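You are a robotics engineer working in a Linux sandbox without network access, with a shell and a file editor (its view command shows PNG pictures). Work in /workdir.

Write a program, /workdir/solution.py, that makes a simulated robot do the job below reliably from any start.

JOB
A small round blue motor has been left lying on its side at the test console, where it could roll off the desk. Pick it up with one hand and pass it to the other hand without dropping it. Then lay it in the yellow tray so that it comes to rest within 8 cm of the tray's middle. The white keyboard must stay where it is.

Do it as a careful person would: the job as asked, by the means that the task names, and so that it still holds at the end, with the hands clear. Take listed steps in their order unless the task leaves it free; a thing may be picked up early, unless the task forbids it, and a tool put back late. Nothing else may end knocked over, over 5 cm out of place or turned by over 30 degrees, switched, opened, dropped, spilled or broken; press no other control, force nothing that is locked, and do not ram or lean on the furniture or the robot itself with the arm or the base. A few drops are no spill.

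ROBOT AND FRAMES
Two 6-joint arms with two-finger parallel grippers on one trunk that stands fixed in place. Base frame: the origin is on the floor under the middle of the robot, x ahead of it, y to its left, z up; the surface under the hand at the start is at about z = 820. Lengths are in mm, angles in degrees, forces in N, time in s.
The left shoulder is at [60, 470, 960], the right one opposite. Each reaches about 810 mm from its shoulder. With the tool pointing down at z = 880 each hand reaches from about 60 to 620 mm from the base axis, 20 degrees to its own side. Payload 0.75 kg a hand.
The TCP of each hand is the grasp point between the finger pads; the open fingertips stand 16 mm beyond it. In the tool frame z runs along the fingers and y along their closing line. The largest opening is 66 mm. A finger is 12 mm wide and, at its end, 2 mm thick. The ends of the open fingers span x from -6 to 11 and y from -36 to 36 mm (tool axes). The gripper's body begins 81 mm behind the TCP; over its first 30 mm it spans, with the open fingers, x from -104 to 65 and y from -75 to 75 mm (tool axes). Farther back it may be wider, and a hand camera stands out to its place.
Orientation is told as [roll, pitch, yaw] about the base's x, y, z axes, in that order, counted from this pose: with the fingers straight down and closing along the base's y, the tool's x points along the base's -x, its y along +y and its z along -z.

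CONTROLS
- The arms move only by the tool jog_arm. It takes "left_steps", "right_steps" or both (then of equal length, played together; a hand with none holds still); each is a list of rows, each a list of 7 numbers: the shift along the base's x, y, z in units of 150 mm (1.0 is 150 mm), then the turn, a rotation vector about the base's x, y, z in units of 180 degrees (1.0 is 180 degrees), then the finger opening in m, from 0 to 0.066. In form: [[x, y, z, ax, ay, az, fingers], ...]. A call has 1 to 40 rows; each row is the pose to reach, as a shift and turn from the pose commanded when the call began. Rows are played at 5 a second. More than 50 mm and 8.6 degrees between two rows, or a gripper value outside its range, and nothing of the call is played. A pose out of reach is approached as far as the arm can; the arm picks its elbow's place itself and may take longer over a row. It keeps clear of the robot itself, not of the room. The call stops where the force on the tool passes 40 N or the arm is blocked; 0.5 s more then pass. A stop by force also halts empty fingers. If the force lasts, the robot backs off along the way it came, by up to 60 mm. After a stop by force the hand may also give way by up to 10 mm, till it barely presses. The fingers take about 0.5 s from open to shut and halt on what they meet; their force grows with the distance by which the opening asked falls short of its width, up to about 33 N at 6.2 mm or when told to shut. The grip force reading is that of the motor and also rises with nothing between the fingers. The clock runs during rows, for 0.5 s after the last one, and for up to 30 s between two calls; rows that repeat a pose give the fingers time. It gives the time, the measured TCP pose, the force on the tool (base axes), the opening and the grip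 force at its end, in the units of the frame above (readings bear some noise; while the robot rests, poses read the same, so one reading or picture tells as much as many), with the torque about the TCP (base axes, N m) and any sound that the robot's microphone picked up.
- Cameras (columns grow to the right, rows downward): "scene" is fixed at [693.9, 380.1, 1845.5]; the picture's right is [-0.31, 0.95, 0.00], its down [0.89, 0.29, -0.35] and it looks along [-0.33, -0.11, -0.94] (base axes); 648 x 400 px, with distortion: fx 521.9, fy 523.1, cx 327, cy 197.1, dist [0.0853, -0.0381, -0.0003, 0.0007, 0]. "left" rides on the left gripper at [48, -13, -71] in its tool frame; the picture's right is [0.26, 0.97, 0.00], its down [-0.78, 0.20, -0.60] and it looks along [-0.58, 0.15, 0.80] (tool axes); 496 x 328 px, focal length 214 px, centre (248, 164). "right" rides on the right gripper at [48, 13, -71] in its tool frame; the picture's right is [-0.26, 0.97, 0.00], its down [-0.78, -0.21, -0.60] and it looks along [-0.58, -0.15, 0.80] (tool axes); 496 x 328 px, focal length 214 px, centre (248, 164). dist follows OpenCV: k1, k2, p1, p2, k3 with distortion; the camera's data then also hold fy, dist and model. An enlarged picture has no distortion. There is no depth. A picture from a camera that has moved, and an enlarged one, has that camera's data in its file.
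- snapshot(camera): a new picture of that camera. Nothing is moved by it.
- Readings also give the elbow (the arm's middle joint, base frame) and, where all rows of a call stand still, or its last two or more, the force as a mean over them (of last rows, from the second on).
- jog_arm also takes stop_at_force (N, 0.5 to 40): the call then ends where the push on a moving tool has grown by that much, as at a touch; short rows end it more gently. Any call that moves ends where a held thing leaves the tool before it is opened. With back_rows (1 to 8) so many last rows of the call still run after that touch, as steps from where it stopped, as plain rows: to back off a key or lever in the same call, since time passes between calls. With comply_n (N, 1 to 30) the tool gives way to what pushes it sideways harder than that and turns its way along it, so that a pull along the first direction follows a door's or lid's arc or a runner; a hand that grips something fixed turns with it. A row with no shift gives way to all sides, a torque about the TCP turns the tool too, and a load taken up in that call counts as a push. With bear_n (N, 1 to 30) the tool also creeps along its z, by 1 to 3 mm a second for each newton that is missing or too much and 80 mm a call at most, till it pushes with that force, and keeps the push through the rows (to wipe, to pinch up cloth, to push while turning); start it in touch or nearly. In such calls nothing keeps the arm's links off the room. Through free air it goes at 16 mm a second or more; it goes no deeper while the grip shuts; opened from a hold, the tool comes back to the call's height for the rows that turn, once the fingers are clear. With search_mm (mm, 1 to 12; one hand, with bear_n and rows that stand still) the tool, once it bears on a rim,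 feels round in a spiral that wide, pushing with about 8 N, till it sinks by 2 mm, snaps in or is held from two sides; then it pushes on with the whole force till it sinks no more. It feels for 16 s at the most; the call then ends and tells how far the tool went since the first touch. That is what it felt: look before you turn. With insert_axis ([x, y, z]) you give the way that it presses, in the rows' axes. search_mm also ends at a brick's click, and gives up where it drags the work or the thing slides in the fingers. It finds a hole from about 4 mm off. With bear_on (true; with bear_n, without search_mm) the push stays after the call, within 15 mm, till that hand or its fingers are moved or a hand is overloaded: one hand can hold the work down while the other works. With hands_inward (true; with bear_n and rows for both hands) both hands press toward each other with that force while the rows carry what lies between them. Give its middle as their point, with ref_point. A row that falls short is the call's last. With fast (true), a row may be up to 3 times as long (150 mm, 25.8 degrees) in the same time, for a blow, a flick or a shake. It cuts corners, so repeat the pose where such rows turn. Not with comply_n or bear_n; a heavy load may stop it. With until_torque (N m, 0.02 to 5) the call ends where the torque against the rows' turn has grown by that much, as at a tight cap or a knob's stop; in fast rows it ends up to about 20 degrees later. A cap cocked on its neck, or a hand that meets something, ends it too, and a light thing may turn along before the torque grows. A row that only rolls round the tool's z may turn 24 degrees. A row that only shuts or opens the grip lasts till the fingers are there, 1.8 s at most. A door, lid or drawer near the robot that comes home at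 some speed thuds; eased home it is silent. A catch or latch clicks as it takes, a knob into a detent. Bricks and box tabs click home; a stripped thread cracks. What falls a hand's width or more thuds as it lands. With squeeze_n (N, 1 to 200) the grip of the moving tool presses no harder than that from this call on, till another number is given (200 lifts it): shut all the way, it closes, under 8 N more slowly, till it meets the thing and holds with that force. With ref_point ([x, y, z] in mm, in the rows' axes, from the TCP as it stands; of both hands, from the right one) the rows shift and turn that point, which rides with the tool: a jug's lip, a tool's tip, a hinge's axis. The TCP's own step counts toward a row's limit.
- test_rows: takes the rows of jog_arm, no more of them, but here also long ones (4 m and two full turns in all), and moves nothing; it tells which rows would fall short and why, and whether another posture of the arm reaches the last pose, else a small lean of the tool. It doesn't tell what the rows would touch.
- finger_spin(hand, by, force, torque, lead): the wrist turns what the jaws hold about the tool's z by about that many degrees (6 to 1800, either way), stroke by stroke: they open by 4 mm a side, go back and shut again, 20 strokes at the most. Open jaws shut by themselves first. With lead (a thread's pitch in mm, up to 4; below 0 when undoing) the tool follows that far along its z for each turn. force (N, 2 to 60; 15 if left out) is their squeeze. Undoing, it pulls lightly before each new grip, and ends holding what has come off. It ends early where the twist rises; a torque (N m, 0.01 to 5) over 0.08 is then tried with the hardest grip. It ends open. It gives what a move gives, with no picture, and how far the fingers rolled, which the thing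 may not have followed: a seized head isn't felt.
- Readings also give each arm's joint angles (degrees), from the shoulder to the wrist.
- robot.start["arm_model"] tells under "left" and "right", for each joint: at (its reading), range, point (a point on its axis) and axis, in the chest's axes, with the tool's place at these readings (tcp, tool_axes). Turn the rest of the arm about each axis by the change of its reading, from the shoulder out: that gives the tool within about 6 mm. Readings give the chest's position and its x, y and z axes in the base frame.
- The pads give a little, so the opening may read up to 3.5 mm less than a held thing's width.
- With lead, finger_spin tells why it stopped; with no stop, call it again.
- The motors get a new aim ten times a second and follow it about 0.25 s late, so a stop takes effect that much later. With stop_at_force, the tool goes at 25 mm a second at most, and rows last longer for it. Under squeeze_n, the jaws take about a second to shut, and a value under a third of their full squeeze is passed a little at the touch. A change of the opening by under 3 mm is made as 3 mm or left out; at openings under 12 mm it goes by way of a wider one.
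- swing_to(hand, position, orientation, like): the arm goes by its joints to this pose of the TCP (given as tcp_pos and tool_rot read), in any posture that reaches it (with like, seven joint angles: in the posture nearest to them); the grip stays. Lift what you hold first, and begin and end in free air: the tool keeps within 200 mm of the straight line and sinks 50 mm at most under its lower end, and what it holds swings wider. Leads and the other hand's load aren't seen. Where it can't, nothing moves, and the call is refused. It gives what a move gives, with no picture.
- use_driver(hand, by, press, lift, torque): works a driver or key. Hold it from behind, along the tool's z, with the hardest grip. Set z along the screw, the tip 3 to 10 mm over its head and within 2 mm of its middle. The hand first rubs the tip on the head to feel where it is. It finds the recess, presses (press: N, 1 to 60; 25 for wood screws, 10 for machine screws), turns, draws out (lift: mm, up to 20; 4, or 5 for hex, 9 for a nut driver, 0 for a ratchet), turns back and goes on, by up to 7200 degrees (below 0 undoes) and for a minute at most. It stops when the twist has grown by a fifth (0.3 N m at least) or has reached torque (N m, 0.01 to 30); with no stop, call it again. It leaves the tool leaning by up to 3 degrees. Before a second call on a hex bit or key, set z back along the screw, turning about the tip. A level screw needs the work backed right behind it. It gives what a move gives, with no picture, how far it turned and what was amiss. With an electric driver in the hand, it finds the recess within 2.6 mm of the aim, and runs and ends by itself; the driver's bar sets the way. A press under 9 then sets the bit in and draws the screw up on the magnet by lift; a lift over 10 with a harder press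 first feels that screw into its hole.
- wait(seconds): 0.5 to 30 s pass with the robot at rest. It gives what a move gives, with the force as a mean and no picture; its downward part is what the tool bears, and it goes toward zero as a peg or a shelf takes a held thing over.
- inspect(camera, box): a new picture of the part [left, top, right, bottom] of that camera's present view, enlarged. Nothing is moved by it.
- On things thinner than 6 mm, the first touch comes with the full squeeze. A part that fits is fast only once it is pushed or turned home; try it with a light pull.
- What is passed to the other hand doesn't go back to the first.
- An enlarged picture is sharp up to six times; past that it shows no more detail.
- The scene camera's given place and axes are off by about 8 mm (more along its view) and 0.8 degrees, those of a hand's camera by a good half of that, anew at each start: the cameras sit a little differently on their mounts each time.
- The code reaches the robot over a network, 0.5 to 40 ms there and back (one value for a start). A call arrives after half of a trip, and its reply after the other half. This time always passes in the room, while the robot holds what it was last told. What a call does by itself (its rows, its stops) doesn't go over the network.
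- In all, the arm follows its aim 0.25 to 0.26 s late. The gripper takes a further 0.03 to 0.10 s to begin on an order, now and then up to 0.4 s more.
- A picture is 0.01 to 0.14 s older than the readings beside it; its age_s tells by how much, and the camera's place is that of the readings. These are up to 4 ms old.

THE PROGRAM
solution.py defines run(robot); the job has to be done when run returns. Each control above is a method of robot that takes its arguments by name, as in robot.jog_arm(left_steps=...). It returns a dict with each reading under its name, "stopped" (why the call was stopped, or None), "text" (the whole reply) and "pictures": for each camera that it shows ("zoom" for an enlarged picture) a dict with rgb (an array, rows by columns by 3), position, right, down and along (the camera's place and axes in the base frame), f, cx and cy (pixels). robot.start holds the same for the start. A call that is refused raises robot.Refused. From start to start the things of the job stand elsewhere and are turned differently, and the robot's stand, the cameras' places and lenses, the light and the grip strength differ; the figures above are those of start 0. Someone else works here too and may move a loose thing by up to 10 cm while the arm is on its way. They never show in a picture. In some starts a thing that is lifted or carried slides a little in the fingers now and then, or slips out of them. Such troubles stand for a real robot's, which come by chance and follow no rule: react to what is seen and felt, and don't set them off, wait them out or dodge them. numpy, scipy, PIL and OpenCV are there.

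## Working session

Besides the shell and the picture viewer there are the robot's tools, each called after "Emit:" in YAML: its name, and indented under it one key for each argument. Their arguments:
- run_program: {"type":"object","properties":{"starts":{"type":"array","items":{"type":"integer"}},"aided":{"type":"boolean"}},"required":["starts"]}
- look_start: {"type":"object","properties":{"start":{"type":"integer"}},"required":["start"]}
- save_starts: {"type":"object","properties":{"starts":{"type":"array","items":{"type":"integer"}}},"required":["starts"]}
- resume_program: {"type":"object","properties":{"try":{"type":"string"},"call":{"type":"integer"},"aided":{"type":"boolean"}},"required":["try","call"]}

Start 0 reads:
time: 0.0
left_tcp_pos: [344.5, 695.9, 1015.0]
left_tool_rot: [-1.2, 1.7, 0.1]
left_ft_force: [-0.5, 0.4, 0.3]
left_torque: [-0.02, -0.02, -0.01]
left_gripper_width: 65.9
left_grasp_force: 0.0
left_joint angles: [-38.4, 2.7, 0.0, 95.4, -0.2, 84.0, -38.3]
left_elbow: [118.0, 516.2, 1257.0]
right_tcp_pos: [376.7, -181.7, 1015.4]
right_tool_rot: [-0.5, 0.5, 0.2]
right_ft_force: [-0.8, -0.9, -0.7]
right_torque: [-0.01, -0.01, 0.0]
right_gripper_width: 65.9
right_grasp_force: 0.1
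right_joint angles: [42.3, 14.2, 0.0, 79.8, 0.0, 86.7, 42.1]
right_elbow: [157.0, -381.2, 1236.0]
chest position: [-0.0, 0.0, 960.0]
chest axes: [[1.0, 0.0, 0.0], [0.0, 1.0, 0.0], [0.0, 0.0, 1.0]]
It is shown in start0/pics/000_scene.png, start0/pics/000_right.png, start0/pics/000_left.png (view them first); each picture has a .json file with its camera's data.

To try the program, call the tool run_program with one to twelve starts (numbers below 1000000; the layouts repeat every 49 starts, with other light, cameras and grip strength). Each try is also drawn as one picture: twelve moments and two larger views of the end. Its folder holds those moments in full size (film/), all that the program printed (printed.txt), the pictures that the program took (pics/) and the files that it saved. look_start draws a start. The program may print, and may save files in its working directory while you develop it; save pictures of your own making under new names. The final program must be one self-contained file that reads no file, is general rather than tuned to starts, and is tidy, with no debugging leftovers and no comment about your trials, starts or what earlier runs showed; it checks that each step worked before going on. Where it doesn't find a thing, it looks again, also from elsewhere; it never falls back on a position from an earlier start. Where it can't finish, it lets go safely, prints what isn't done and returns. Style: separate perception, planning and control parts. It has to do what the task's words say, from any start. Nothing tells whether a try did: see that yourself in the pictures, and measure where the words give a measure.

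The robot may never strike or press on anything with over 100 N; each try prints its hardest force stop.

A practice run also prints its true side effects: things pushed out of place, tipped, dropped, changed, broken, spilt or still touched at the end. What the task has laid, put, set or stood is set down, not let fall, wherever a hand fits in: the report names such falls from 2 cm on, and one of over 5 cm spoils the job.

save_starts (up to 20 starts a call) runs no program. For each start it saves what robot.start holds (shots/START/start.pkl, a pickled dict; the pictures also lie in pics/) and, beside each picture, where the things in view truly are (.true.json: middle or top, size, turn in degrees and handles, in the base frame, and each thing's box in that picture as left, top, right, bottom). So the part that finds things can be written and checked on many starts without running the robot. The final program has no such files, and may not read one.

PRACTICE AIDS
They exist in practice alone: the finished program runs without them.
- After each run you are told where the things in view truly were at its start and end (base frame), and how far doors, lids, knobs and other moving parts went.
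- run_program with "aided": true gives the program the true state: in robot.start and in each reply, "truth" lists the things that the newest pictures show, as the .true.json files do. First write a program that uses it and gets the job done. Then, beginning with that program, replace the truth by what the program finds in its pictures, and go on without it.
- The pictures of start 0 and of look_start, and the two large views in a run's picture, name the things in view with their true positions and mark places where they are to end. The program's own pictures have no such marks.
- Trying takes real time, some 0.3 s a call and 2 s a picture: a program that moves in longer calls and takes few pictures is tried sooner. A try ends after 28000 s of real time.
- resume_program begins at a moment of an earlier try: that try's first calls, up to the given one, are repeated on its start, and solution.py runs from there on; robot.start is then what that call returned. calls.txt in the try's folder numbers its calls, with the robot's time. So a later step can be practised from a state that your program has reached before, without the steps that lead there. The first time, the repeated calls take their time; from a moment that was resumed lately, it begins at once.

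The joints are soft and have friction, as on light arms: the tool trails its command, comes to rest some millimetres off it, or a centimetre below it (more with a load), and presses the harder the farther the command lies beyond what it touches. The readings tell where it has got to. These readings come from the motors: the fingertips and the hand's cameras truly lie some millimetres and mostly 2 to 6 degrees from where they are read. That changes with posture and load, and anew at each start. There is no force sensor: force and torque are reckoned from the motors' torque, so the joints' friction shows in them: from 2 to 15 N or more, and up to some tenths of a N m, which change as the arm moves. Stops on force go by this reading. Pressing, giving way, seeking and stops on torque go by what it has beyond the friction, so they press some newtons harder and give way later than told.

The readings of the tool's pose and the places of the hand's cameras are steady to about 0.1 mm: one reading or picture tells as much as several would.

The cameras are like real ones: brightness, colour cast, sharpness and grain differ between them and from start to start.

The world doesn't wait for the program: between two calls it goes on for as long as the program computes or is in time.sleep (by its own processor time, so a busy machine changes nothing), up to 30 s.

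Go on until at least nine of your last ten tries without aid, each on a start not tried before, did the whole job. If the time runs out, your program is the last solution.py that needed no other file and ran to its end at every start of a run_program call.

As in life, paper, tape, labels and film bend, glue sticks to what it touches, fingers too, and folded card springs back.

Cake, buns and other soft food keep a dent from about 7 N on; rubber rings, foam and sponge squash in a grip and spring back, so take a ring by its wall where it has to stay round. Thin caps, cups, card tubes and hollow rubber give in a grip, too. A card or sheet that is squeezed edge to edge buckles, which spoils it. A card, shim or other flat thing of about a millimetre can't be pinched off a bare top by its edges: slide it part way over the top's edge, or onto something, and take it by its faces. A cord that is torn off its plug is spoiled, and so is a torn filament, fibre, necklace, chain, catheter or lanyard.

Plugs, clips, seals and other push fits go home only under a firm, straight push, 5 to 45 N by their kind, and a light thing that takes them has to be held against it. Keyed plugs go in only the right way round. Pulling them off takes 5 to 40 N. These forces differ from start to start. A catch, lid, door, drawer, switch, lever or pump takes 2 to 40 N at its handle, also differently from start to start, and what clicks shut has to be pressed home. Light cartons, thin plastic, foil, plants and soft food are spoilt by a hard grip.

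```bash
cd /workdir; ls -laR . | head -50; cat start0/pics/*.json; nproc; free -g; python3 -c "import cv2,scipy,numpy;print(cv2.__version__,scipy.__version__,numpy.__version__)"; python3 --version; pip list 2>/dev/null
```

```text
.:
total 16
drwxr-xr-x  4 agent agent 4096 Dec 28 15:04 .
drwxr-xr-x 22 root  root  4096 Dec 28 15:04 ..
drwxr-xr-x  2 agent agent 4096 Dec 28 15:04 pics
drwxr-xr-x  3 agent agent 4096 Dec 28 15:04 start0

./pics:
total 8
drwxr-xr-x 2 agent agent 4096 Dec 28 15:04 .
drwxr-xr-x 4 agent agent 4096 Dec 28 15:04 ..

./start0:
total 12
drwxr-xr-x 3 agent agent 4096 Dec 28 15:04 .
drwxr-xr-x 4 agent agent 4096 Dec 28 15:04 ..
drwxr-xr-x 2 agent agent 4096 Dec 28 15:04 pics

./start0/pics:
total 856
drwxr-xr-x 2 agent agent   4096 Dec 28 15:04 .
drwxr-xr-x 3 agent agent   4096 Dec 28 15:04 ..
-rw-r--r-- 1 agent agent    194 Jan  1  1970 000_left.json
-rw-r--r-- 1 agent agent 226198 Jan  1  1970 000_left.png
-rw-r--r-- 1 agent agent    197 Jan  1  1970 000_right.json
-rw-r--r-- 1 agent agent 246591 Jan  1  1970 000_right.png
-rw-r--r-- 1 agent agent    275 Jan  1  1970 000_scene.json
-rw-r--r-- 1 agent agent 375688 Jan  1  1970 000_scene.png
{"position": [298.8, 684.0, 1087.4], "right": [-0.258, 0.966, -0.0109], "down": [0.7935, 0.2183, 0.5682], "along": [0.5513, 0.138, -0.8228], "f": 214.4, "cx": 248.0, "cy": 164.0, "age_s": 0.028}{"position": [328.5, -168.9, 1085.9], "right": [0.2517, 0.9678, -0.0096], "down": [0.7822, -0.1976, 0.5909], "along": [0.57, -0.1562, -0.8067], "f": 214.4, "cx": 248.0, "cy": 164.0, "age_s": 0.045}{"position": [693.9, 380.1, 1845.5], "right": [-0.3083, 0.9513, 0.0], "down": [0.8924, 0.2892, -0.3465], "along": [-0.3296, -0.1068, -0.9381], "f": 521.9, "cx": 327.0, "cy": 197.1, "fy": 523.1, "dist": [0.0853, -0.0381, -0.0003, 0.0007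, 0], "model": "radial", "age_s": 0.047}2
               total        used        free      shared  buff/cache   available
Mem:               3           0           3           0           0           3
Swap:              0           0           0
4.12.0 1.16.1 2.3.5
Python 3.13.15
```

View /workdir/start0/pics/000_scene.png

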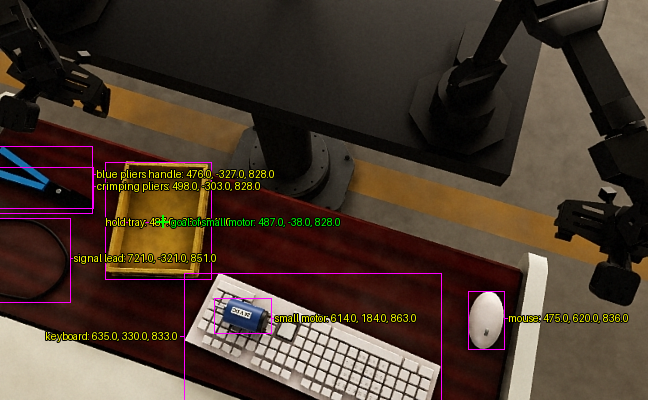

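View /workdir/start0/pics/000_right.png

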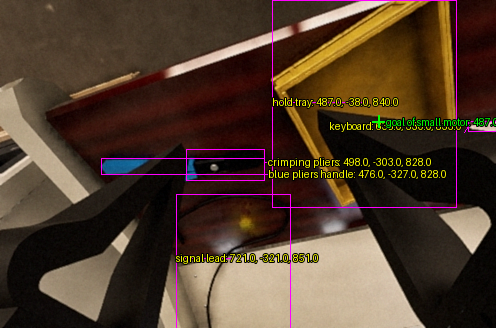

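View /workdir/start0/pics/000_left.png

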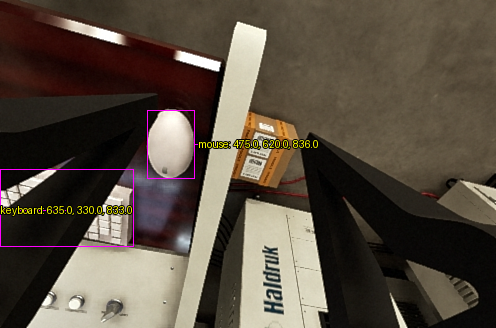

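Emit:
save_starts:
  starts: [0,1,2,3,4,5,6,7,8,9,10,11,12,13,14,15,16,17,18,19]

```text
shots/0: start.pkl, pics/000_scene.true.json, pics/000_right.true.json, pics/000_left.true.json
shots/1: start.pkl, pics/000_scene.true.json, pics/000_right.true.json, pics/000_left.true.json
shots/2: start.pkl, pics/000_scene.true.json, pics/000_right.true.json, pics/000_left.true.json
shots/3: start.pkl, pics/000_scene.true.json, pics/000_right.true.json, pics/000_left.true.json
shots/4: start.pkl, pics/000_scene.true.json, pics/000_right.true.json, pics/000_left.true.json
shots/5: start.pkl, pics/000_scene.true.json, pics/000_right.true.json, pics/000_left.true.json
shots/6: start.pkl, pics/000_scene.true.json, pics/000_right.true.json, pics/000_left.true.json
shots/7: start.pkl, pics/000_scene.true.json, pics/000_right.true.json, pics/000_left.true.json
shots/8: start.pkl, pics/000_scene.true.json, pics/000_right.true.json, pics/000_left.true.json
shots/9: start.pkl, pics/000_scene.true.json, pics/000_right.true.json, pics/000_left.true.json
shots/10: start.pkl, pics/000_scene.true.json, pics/000_right.true.json, pics/000_left.true.json
shots/11: start.pkl, pics/000_scene.true.json, pics/000_right.true.json, pics/000_left.true.json
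shots/12: start.pkl, pics/000_scene.true.json, pics/000_right.true.json, pics/000_left.true.json
shots/13: start.pkl, pics/000_scene.true.json, pics/000_right.true.json, pics/000_left.true.json
shots/14: start.pkl, pics/000_scene.true.json, pics/000_right.true.json, pics/000_left.true.json
shots/15: start.pkl, pics/000_scene.true.json, pics/000_right.true.json, pics/000_left.true.json
shots/16: start.pkl, pics/000_scene.true.json, pics/000_right.true.json, pics/000_left.true.json
shots/17: start.pkl, pics/000_scene.true.json, pics/000_right.true.json, pics/000_left.true.json
shots/18: start.pkl, pics/000_scene.true.json, pics/000_right.true.json, pics/000_left.true.json
shots/19: start.pkl, pics/000_scene.true.json, pics/000_right.true.json, pics/000_left.true.json
```

Emit:
look_start:
  start: 1

```text
time: 0.0
left_tcp_pos: [309.0, 737.6, 1082.5]
left_tool_rot: [-1.5, 1.6, 0.1]
left_ft_force: [-0.9, 0.8, 0.1]
left_torque: [0.05, -0.09, 0.0]
left_gripper_width: 66.0
left_grasp_force: 0.0
left_joint angles: [-47.0, 2.8, 0.0, 82.4, -0.2, 97.0, -47.0]
left_elbow: [110.0, 524.0, 1257.2]
right_tcp_pos: [336.1, -110.6, 1041.9]
right_tool_rot: [-0.6, 0.4, 0.0]
right_ft_force: [0.9, 0.7, -0.4]
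right_torque: [-0.03, 0.01, 0.03]
right_gripper_width: 66.0
right_grasp_force: 0.0
right_joint angles: [52.5, 19.5, 0.0, 66.9, 0.0, 94.4, 52.4]
right_elbow: [155.1, -346.0, 1223.0]
chest position: [-0.0, -0.0, 960.2]
chest axes: [[1.0, 0.0, 0.0], [0.0, 1.0, 0.0], [0.0, 0.0, 1.0]]
pictures: runs/002_start1/pics/000_scene.png, runs/002_start1/pics/000_right.png, runs/002_start1/pics/000_left.png
```

Emit:
save_starts:
  starts: [20,21,22,23,24,25,26,27,28,29,30,31,32,33,34,35,36,37,38]

```text
shots/20: start.pkl, pics/000_scene.true.json, pics/000_right.true.json, pics/000_left.true.json
shots/21: start.pkl, pics/000_scene.true.json, pics/000_right.true.json, pics/000_left.true.json
shots/22: start.pkl, pics/000_scene.true.json, pics/000_right.true.json, pics/000_left.true.json
shots/23: start.pkl, pics/000_scene.true.json, pics/000_right.true.json, pics/000_left.true.json
shots/24: start.pkl, pics/000_scene.true.json, pics/000_right.true.json, pics/000_left.true.json
shots/25: start.pkl, pics/000_scene.true.json, pics/000_right.true.json, pics/000_left.true.json
shots/26: start.pkl, pics/000_scene.true.json, pics/000_right.true.json, pics/000_left.true.json
shots/27: start.pkl, pics/000_scene.true.json, pics/000_right.true.json, pics/000_left.true.json
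shots/28: start.pkl, pics/000_scene.true.json, pics/000_right.true.json, pics/000_left.true.json
shots/29: start.pkl, pics/000_scene.true.json, pics/000_right.true.json, pics/000_left.true.json
shots/30: start.pkl, pics/000_scene.true.json, pics/000_right.true.json, pics/000_left.true.json
shots/31: start.pkl, pics/000_scene.true.json, pics/000_right.true.json, pics/000_left.true.json
shots/32: start.pkl, pics/000_scene.true.json, pics/000_right.true.json, pics/000_left.true.json
shots/33: start.pkl, pics/000_scene.true.json, pics/000_right.true.json, pics/000_left.true.json
shots/34: start.pkl, pics/000_scene.true.json, pics/000_right.true.json, pics/000_left.true.json
shots/35: start.pkl, pics/000_scene.true.json, pics/000_right.true.json, pics/000_left.true.json
shots/36: start.pkl, pics/000_scene.true.json, pics/000_right.true.json, pics/000_left.true.json
shots/37: start.pkl, pics/000_scene.true.json, pics/000_right.true.json, pics/000_left.true.json
shots/38: start.pkl, pics/000_scene.true.json, pics/000_right.true.json, pics/000_left.true.json
```

```bash
cd /workdir; ls shots/0/pics; cat shots/0/pics/*.true.json; python3 -c "
import pickle
d=pickle.load(open('shots/0/start.pkl','rb'))
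for k,v in d.items():
    if k!='pictures': print(repr(k),':',v)
for k,v in d['pictures'].items(): print(k,{a:(b if a!='rgb' else b.shape) for a,b in v.items()})
"
```

```text
000_left.json
000_left.png
000_left.true.json
000_right.json
000_right.png
000_right.true.json
000_scene.json
000_scene.png
000_scene.true.json
{"time_s": 0.0, "things": [{"name": "small motor", "centre": [614.0, 184.0, 863.0], "size": [98.0, 43.0, 44.0], "yaw": -90.0, "tilt": 3, "foot_top_z": [840.0, 886.0]}, {"name": "hold tray", "centre": [487.0, -38.0, 840.0], "size": [220.0, 160.0, 40.0], "yaw": 16.0, "tilt": 0, "foot_top_z": [820.0, 860.0]}, {"name": "keyboard", "centre": [635.0, 330.0, 833.0], "size": [450.0, 136.0, 25.0], "yaw": -94.0, "tilt": 0, "foot_top_z": [820.0, 845.0], "box": [0, 169, 133, 246]}, {"name": "mouse", "centre": [475.0, 620.0, 836.0], "size": [62.0, 108.0, 32.0], "yaw": -90.0, "tilt": 0, "foot_top_z": [820.0, 852.0], "box": [147, 110, 194, 178]}, {"name": "crimping pliers", "centre": [498.0, -303.0, 828.0], "size": [235.0, 48.0, 17.0], "yaw": 82.0, "tilt": 0, "foot_top_z": [820.0, 837.0]}, {"name": "blue pliers handle", "centre": [476.0, -327.0, 828.0], "moves": "turns", "axis": [0.0, 0.0, -1.0], "pivot": [496.0, -260.0, 819.0], "now": 0.0, "shut_open": [0.0, 16.0]}, {"name": "signal lead", "centre": [721.0, -321.0, 851.0], "corners": [[980.0, -390.0, 960.0], [633.0, -176.0, 823.0], [573.0, -309.0, 823.0], [929.0, -415.0, 952.0]], "top_z": 962.0}]}{"time_s": 0.0, "things": [{"name": "small motor", "centre": [614.0, 184.0, 863.0], "size": [98.0, 43.0, 44.0], "yaw": -90.0, "tilt": 3, "foot_top_z": [840.0, 886.0]}, {"name": "hold tray", "centre": [487.0, -38.0, 840.0], "size": [220.0, 160.0, 40.0], "yaw": 16.0, "tilt": 0, "foot_top_z": [820.0, 860.0], "box": [272, 0, 456, 207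]}, {"name": "keyboard", "centre": [635.0, 330.0, 833.0], "size": [450.0, 136.0, 25.0], "yaw": -94.0, "tilt": 0, "foot_top_z": [820.0, 845.0], "box": [468, 121, 496, 131]}, {"name": "mouse", "centre": [475.0, 620.0, 836.0], "size": [62.0, 108.0, 32.0], "yaw": -90.0, "tilt": 0, "foot_top_z": [820.0, 852.0]}, {"name": "crimping pliers", "centre": [498.0, -303.0, 828.0], "size": [235.0, 48.0, 17.0], "yaw": 82.0, "tilt": 0, "foot_top_z": [820.0, 837.0], "box": [186, 149, 264, 180]}, {"name": "blue pliers handle", "centre": [476.0, -327.0, 828.0], "moves": "turns", "axis": [0.0, 0.0, -1.0], "pivot": [496.0, -260.0, 819.0], "now": 0.0, "shut_open": [0.0, 16.0], "box": [101, 158, 264, 174]}, {"name": "signal lead", "centre": [721.0, -321.0, 851.0], "corners": [[980.0, -390.0, 960.0], [633.0, -176.0, 823.0], [573.0, -309.0, 823.0], [929.0, -415.0, 952.0]], "top_z": 962.0, "box": [176, 194, 290, 328]}]}{"time_s": 0.0, "things": [{"name": "small motor", "centre": [614.0, 184.0, 863.0], "size": [98.0, 43.0, 44.0], "yaw": -90.0, "tilt": 3, "foot_top_z": [840.0, 886.0], "box": [214, 298, 271, 333]}, {"name": "hold tray", "centre": [487.0, -38.0, 840.0], "size": [220.0, 160.0, 40.0], "yaw": 16.0, "tilt": 0, "foot_top_z": [820.0, 860.0], "box": [105, 162, 211, 279]}, {"name": "keyboard", "centre": [635.0, 330.0, 833.0], "size": [450.0, 136.0, 25.0], "yaw": -94.0, "tilt": 0, "foot_top_z": [820.0, 845.0], "box": [184, 273, 441, 402]}, {"name": "mouse", "centre": [475.0, 620.0, 836.0], "size": [62.0, 108.0, 32.0], "yaw": -90.0, "tilt": 0, "foot_top_z": [820.0, 852.0], "box": [468, 291, 504, 349]}, {"name": "crimping pliers", "centre": [498.0, -303.0, 828.0], "size": [235.0, 48.0, 17.0], "yaw": 82.0, "tilt": 0, "foot_top_z": [820.0, 837.0], "box": [-9, 167, 93, 208]}, {"name": "blue pliers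 handle", "centre": [476.0, -327.0, 828.0], "moves": "turns", "axis": [0.0, 0.0, -1.0], "pivot": [496.0, -260.0, 819.0], "now": 0.0, "shut_open": [0.0, 16.0], "box": [-2, 146, 92, 213]}, {"name": "signal lead", "centre": [721.0, -321.0, 851.0], "corners": [[980.0, -390.0, 960.0], [633.0, -176.0, 823.0], [573.0, -309.0, 823.0], [929.0, -415.0, 952.0]], "top_z": 962.0, "box": [-10, 218, 70, 302]}]}'stopped' : None
'text' : time: 0.0
left_tcp_pos: [344.5, 695.9, 1015.0]
left_tool_rot: [-1.2, 1.7, 0.1]
left_ft_force: [-0.5, 0.4, 0.3]
left_torque: [-0.02, -0.02, -0.01]
left_gripper_width: 65.9
left_grasp_force: 0.0
left_joint angles: [-38.4, 2.7, 0.0, 95.4, -0.2, 84.0, -38.3]
left_elbow: [118.0, 516.2, 1257.0]
right_tcp_pos: [376.7, -181.7, 1015.4]
right_tool_rot: [-0.5, 0.5, 0.2]
right_ft_force: [-0.8, -0.9, -0.7]
right_torque: [-0.01, -0.01, 0.0]
right_gripper_width: 65.9
right_grasp_force: 0.1
right_joint angles: [42.3, 14.2, 0.0, 79.8, 0.0, 86.7, 42.1]
right_elbow: [157.0, -381.2, 1236.0]
chest position: [-0.0, 0.0, 960.0]
chest axes: [[1.0, 0.0, 0.0], [0.0, 1.0, 0.0], [0.0, 0.0, 1.0]]
'time' : 0.0
'left_tcp_pos' : [344.5, 695.9, 1015.0]
'left_tool_rot' : [-1.2, 1.7, 0.1]
'left_ft_force' : [-0.5, 0.4, 0.3]
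'left_torque' : [-0.02, -0.02, -0.01]
'left_gripper_width' : 65.9
'left_grasp_force' : 0.0
'left_joint angles' : [-38.4, 2.7, 0.0, 95.4, -0.2, 84.0, -38.3]
'left_elbow' : [118.0, 516.2, 1257.0]
'right_tcp_pos' : [376.7, -181.7, 1015.4]
'right_tool_rot' : [-0.5, 0.5, 0.2]
'right_ft_force' : [-0.8, -0.9, -0.7]
'right_torque' : [-0.01, -0.01, 0.0]
'right_gripper_width' : 65.9
'right_grasp_force' : 0.1
'right_joint angles' : [42.3, 14.2, 0.0, 79.8, 0.0, 86.7, 42.1]
'right_elbow' : [157.0, -381.2, 1236.0]
'chest position' : [-0.0, 0.0, 960.0]
'chest axes' : [[1.0, 0.0, 0.0], [0.0, 1.0, 0.0], [0.0, 0.0, 1.0]]
'arm_model' : {'left': {'at': [-38.37, 2.73, 0.0, 95.37, -0.17, 84.04, -38.32], 'range': [[-175.0, 175.0], [-104.0, 70.0], [0.0, 0.0], [2.0, 178.0], [-175.0, 175.0], [-105.0, 126.0], [-175.0, 175.0]], 'point': [[60.0, 470.0, -48.0], [60.0, 470.0, 0.0], [60.0, 470.0, 0.0], [117.8, 515.8, 296.8], [273.1, 638.7, 268.7], [350.7, 700.1, 254.6], [347.4, 698.0, 149.9]], 'axis': [[0.0, 0.0, -1.0], [-0.6207, 0.784, 0.0], [0.0, 0.0, 0.0], [-0.6207, 0.784, 0.0], [-0.7762, -0.6146, 0.1407], [-0.6204, 0.7843, 0.0029], [0.031, 0.0208, 0.9993]], 'slides': [False, False, False, False, False, False, False], 'tcp': [344.6, 696.0, 55.0], 'tool_axes': [[-0.9995, -0.0009, 0.0302], [-0.0016, 0.9998, -0.0207], [-0.0302, -0.0208, -0.9993]]}, 'right': {'at': [42.34, 14.22, 0.0, 79.81, 0.0, 86.7, 42.08], 'range': [[-175.0, 175.0], [-104.0, 70.0], [0.0, 0.0], [2.0, 178.0], [-175.0, 175.0], [-105.0, 126.0], [-175.0, 175.0]], 'point': [[60.0, -470.0, -48.1], [60.0, -470.0, 0.0], [60.0, -470.0, 0.0], [157.1, -381.5, 276.2], [304.6, -247.1, 262.1], [378.3, -179.9, 255.1], [377.4, -180.8, 150.4]], 'axis': [[0.0, 0.0, 1.0], [-0.6735, 0.7392, 0.0], [0.0, 0.0, 0.0], [-0.6735, 0.7392, 0.0], [0.7374, 0.6719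, -0.0702], [-0.6735, 0.7392, -0.0001], [-0.0093, -0.0085, -0.9999]], 'slides': [False, False, False, False, False, False, False], 'tcp': [376.6, -181.6, 55.4], 'tool_axes': [[-1.0, -0.0037, 0.0085], [-0.0038, 1.0, -0.0085], [-0.0085, -0.0085, -0.9999]]}}
scene {'position': array([ 693.9,  380.1, 1845.5]), 'right': array([-0.3083,  0.9513,  0.    ]), 'down': array([ 0.8924,  0.2892, -0.3465]), 'along': array([-0.3296, -0.1068, -0.9381]), 'f': 521.9, 'cx': 327.0, 'cy': 197.1, 'fy': 523.1, 'dist': array([ 0.0853, -0.0381, -0.0003,  0.0007,  0.    ]), 'model': 'radial', 'age_s': 0.047, 'rgb': (400, 648, 3)}
right {'position': array([ 328.5, -168.9, 1085.9]), 'right': array([ 0.2517,  0.9678, -0.0096]), 'down': array([ 0.7822, -0.1976,  0.5909]), 'along': array([ 0.57  , -0.1562, -0.8067]), 'f': 214.4, 'cx': 248.0, 'cy': 164.0, 'age_s': 0.045, 'rgb': (328, 496, 3)}
left {'position': array([ 298.8,  684. , 1087.4]), 'right': array([-0.258 ,  0.966 , -0.0109]), 'down': array([0.7935, 0.2183, 0.5682]), 'along': array([ 0.5513,  0.138 , -0.8228]), 'f': 214.4, 'cx': 248.0, 'cy': 164.0, 'age_s': 0.028, 'rgb': (328, 496, 3)}
```

```bash
cd /workdir; mkdir -p dev; cat > dev/tab.py <<'E'
import json,pickle,numpy as np,glob,os
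from PIL import Image
ss=sorted(int(os.path.basename(p)) for p in glob.glob('shots/*'))
for s in ss:
    t=json.load(open(f'shots/{s}/pics/000_scene.true.json'))['things']
    d=pickle.load(open(f'shots/{s}/start.pkl','rb'))
    T={x['name']:x for x in t}
    def f(n):
        x=T.get(n)
        return '-' if x is None else f"{[int(v) for v in x['centre']]} {[int(v) for v in x['size']]} y{x['yaw']:.0f} t{x['tilt']}"
    print(s,'M',f('small motor'),'T',f('hold tray'),'K',f('keyboard'),'cam',d['pictures']['scene']['position'].astype(int), [n for n in T if n not in('small motor','hold tray','keyboard','mouse','crimping pliers','blue pliers handle','signal lead')])
for k in range(0,len(ss),9):
    im=Image.new('RGB',(648*3,400*3))
    for i,s in enumerate(ss[k:k+9]):
        d=pickle.load(open(f'shots/{s}/start.pkl','rb'))
        im.paste(Image.fromarray(d['pictures']['scene']['rgb']),(648*(i%3),400*(i//3)))
    im.save(f'dev/sheet{k//9}.png')
E
python3 dev/tab.py
```

```text
0 M [614, 184, 863] [98, 43, 44] y-90 t3 T [487, -38, 840] [220, 160, 40] y16 t0 K [635, 330, 833] [450, 136, 25] y-94 t0 cam [ 693  380 1845] []
1 M [605, 284, 863] [98, 43, 44] y-90 t3 T [552, 40, 840] [220, 160, 40] y18 t0 K [626, 430, 833] [450, 136, 25] y-94 t0 cam [ 141  338 1828] []
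2 M [549, 234, 863] [98, 43, 44] y-90 t3 T [571, -11, 840] [220, 160, 40] y-16 t0 K [570, 380, 833] [450, 136, 25] y-94 t0 cam [ 683  242 1881] []
3 M [610, 284, 863] [98, 43, 44] y-90 t3 T [608, 39, 840] [220, 160, 40] y11 t0 K [631, 430, 833] [450, 136, 25] y-94 t0 cam [ 734  406 1839] []
4 M [649, 184, 863] [98, 43, 44] y-90 t3 T [570, -62, 840] [220, 160, 40] y176 t0 K [670, 330, 833] [450, 136, 25] y-94 t0 cam [ 636  139 1900] []
5 M [601, 234, 863] [98, 43, 44] y-90 t3 T [581, -13, 840] [220, 160, 40] y10 t0 K [622, 380, 833] [450, 136, 25] y-94 t0 cam [ 751  212 1890] []
6 M [600, 234, 863] [98, 43, 44] y-90 t3 T [574, -25, 840] [220, 160, 40] y8 t0 K [621, 380, 833] [450, 136, 25] y-94 t0 cam [ 621  389 1940] []
7 M [669, 261, 863] [98, 43, 44] y-90 t3 T [603, 36, 840] [220, 160, 40] y-167 t0 K [690, 407, 833] [450, 136, 25] y-94 t0 cam [ 859  127 1839] []
8 M [639, 234, 863] [98, 43, 44] y-90 t3 T [605, 22, 840] [220, 160, 40] y19 t0 K [660, 380, 833] [450, 136, 25] y-94 t0 cam [ 687  284 1909] []
9 M [605, 184, 863] [98, 43, 44] y-90 t3 T [543, -36, 840] [220, 160, 40] y-168 t0 K [626, 330, 833] [450, 136, 25] y-94 t0 cam [ 626  135 1871] []
10 M [638, 284, 863] [98, 43, 44] y-90 t3 T [552, 58, 840] [220, 160, 40] y13 t0 K [659, 430, 833] [450, 136, 25] y-94 t0 cam [ 656  219 1897] []
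11 M [607, 284, 863] [98, 43, 44] y-90 t3 T [487, 53, 840] [220, 160, 40] y-24 t0 K [628, 430, 833] [450, 136, 25] y-94 t0 cam [ 795  216 1826] []
12 M [543, 234, 863] [98, 43, 44] y-90 t3 T [559, 11, 840] [220, 160, 40] y-169 t0 K [564, 380, 833] [450, 136, 25] y-94 t0 cam [ 702  253 1862] []
13 M [653, 234, 863] [98, 43, 44] y-90 t3 T [582, 50, 840] [220, 160, 40] y178 t0 K [674, 380, 833] [450, 136, 25] y-94 t0 cam [ 748  440 1887] []
14 M [619, 202, 863] [98, 43, 44] y-90 t3 T [514, -1, 840] [220, 160, 40] y6 t0 K [640, 348, 833] [450, 136, 25] y-94 t0 cam [ 736  483 1845] []
15 M [619, 165, 863] [98, 43, 44] y-90 t3 T [544, -46, 840] [220, 160, 40] y-87 t0 K [640, 311, 833] [450, 136, 25] y-94 t0 cam [ 535  322 1879] []
16 M [655, 234, 863] [98, 43, 44] y-90 t3 T [510, 23, 840] [220, 160, 40] y-12 t0 K [676, 380, 833] [450, 136, 25] y-94 t0 cam [ 797  142 1872] []
17 M [663, 234, 863] [98, 43, 44] y-90 t3 T [588, 20, 840] [220, 160, 40] y12 t0 K [684, 380, 833] [450, 136, 25] y-94 t0 cam [ 816  107 1841] []
18 M [650, 184, 863] [98, 43, 44] y-90 t3 T [475, -54, 840] [220, 160, 40] y-96 t0 K [671, 330, 833] [450, 136, 25] y-94 t0 cam [ 934  505 2134] []
19 M [659, 184, 863] [98, 43, 44] y-90 t3 T [609, -42, 840] [220, 160, 40] y-21 t0 K [680, 330, 833] [450, 136, 25] y-94 t0 cam [ 872  506 1869] []
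20 M [569, 208, 863] [98, 43, 44] y-90 t3 T [516, -30, 840] [220, 160, 40] y-176 t0 K [590, 354, 833] [450, 136, 25] y-94 t0 cam [ 645  198 1864] []
21 M [600, 184, 863] [98, 43, 44] y-90 t3 T [516, -19, 840] [220, 160, 40] y173 t0 K [621, 330, 833] [450, 136, 25] y-94 t0 cam [ 829  378 1825] []
22 M [599, 184, 863] [98, 43, 44] y-90 t3 T [586, -30, 840] [220, 160, 40] y-159 t0 K [620, 330, 833] [450, 136, 25] y-94 t0 cam [ 852  140 1854] []
23 M [550, 234, 863] [98, 43, 44] y-90 t3 T [515, 26, 840] [220, 160, 40] y-1 t0 K [571, 380, 833] [450, 136, 25] y-94 t0 cam [ 738  195 1790] ['enter key']
24 M [583, 184, 863] [98, 43, 44] y-90 t3 T [497, -74, 840] [220, 160, 40] y174 t0 K [604, 330, 833] [450, 136, 25] y-94 t0 cam [ 592  372 1871] []
25 M [642, 284, 863] [98, 43, 44] y-90 t3 T [607, 55, 840] [220, 160, 40] y81 t0 K [663, 430, 833] [450, 136, 25] y-94 t0 cam [ 824  377 2213] []
26 M [538, 234, 863] [98, 43, 44] y-90 t3 T [445, -8, 840] [220, 160, 40] y-93 t0 K [559, 380, 833] [450, 136, 25] y-94 t0 cam [ 568  261 1857] []
27 M [664, 184, 863] [98, 43, 44] y-90 t3 T [639, -45, 840] [220, 160, 40] y-161 t0 K [685, 330, 833] [450, 136, 25] y-94 t0 cam [ 611  199 1928] []
28 M [539, 234, 863] [98, 43, 44] y-90 t3 T [506, -30, 840] [220, 160, 40] y-176 t0 K [560, 380, 833] [450, 136, 25] y-94 t0 cam [ 747  392 1830] []
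29 M [538, 284, 863] [98, 43, 44] y-90 t3 T [503, 16, 840] [220, 160, 40] y179 t0 K [559, 430, 833] [450, 136, 25] y-94 t0 cam [ 643  328 1847] []
30 M [619, 168, 863] [98, 43, 44] y-90 t3 T [494, -66, 840] [220, 160, 40] y95 t0 K [640, 314, 833] [450, 136, 25] y-94 t0 cam [ 661  220 1893] []
31 M [619, 255, 863] [98, 43, 44] y-90 t3 T [543, 19, 840] [220, 160, 40] y-2 t0 K [640, 401, 833] [450, 136, 25] y-94 t0 cam [ 816  146 1823] []
32 M [669, 208, 863] [98, 43, 44] y-90 t3 T [600, -14, 840] [220, 160, 40] y-171 t0 K [690, 354, 833] [450, 136, 25] y-94 t0 cam [ 876  441 1825] []
33 M [702, 184, 863] [98, 43, 44] y-90 t3 T [534, -22, 840] [220, 160, 40] y-1 t0 K [723, 330, 833] [450, 136, 25] y-94 t0 cam [ 686  253 1907] []
34 M [605, 184, 863] [98, 43, 44] y-90 t3 T [536, -42, 840] [220, 160, 40] y18 t0 K [626, 330, 833] [450, 136, 25] y-94 t0 cam [ 829  223 1830] []
35 M [715, 234, 863] [98, 43, 44] y-90 t3 T [570, 11, 840] [220, 160, 40] y-75 t0 K [736, 380, 833] [450, 136, 25] y-94 t0 cam [ 836  392 1898] []
36 M [650, 284, 863] [98, 43, 44] y-90 t3 T [528, 33, 840] [220, 160, 40] y-179 t0 K [671, 430, 833] [450, 136, 25] y-94 t0 cam [ 760   86 1855] []
37 M [600, 284, 863] [98, 43, 44] y-90 t3 T [501, 80, 840] [220, 160, 40] y-172 t0 K [621, 430, 833] [450, 136, 25] y-94 t0 cam [ 597  -35 1768] ['enter key']
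38 M [597, 184, 863] [98, 43, 44] y-90 t3 T [582, -63, 840] [220, 160, 40] y175 t0 K [618, 330, 833] [450, 136, 25] y-94 t0 cam [ 754  101 1875] []
```

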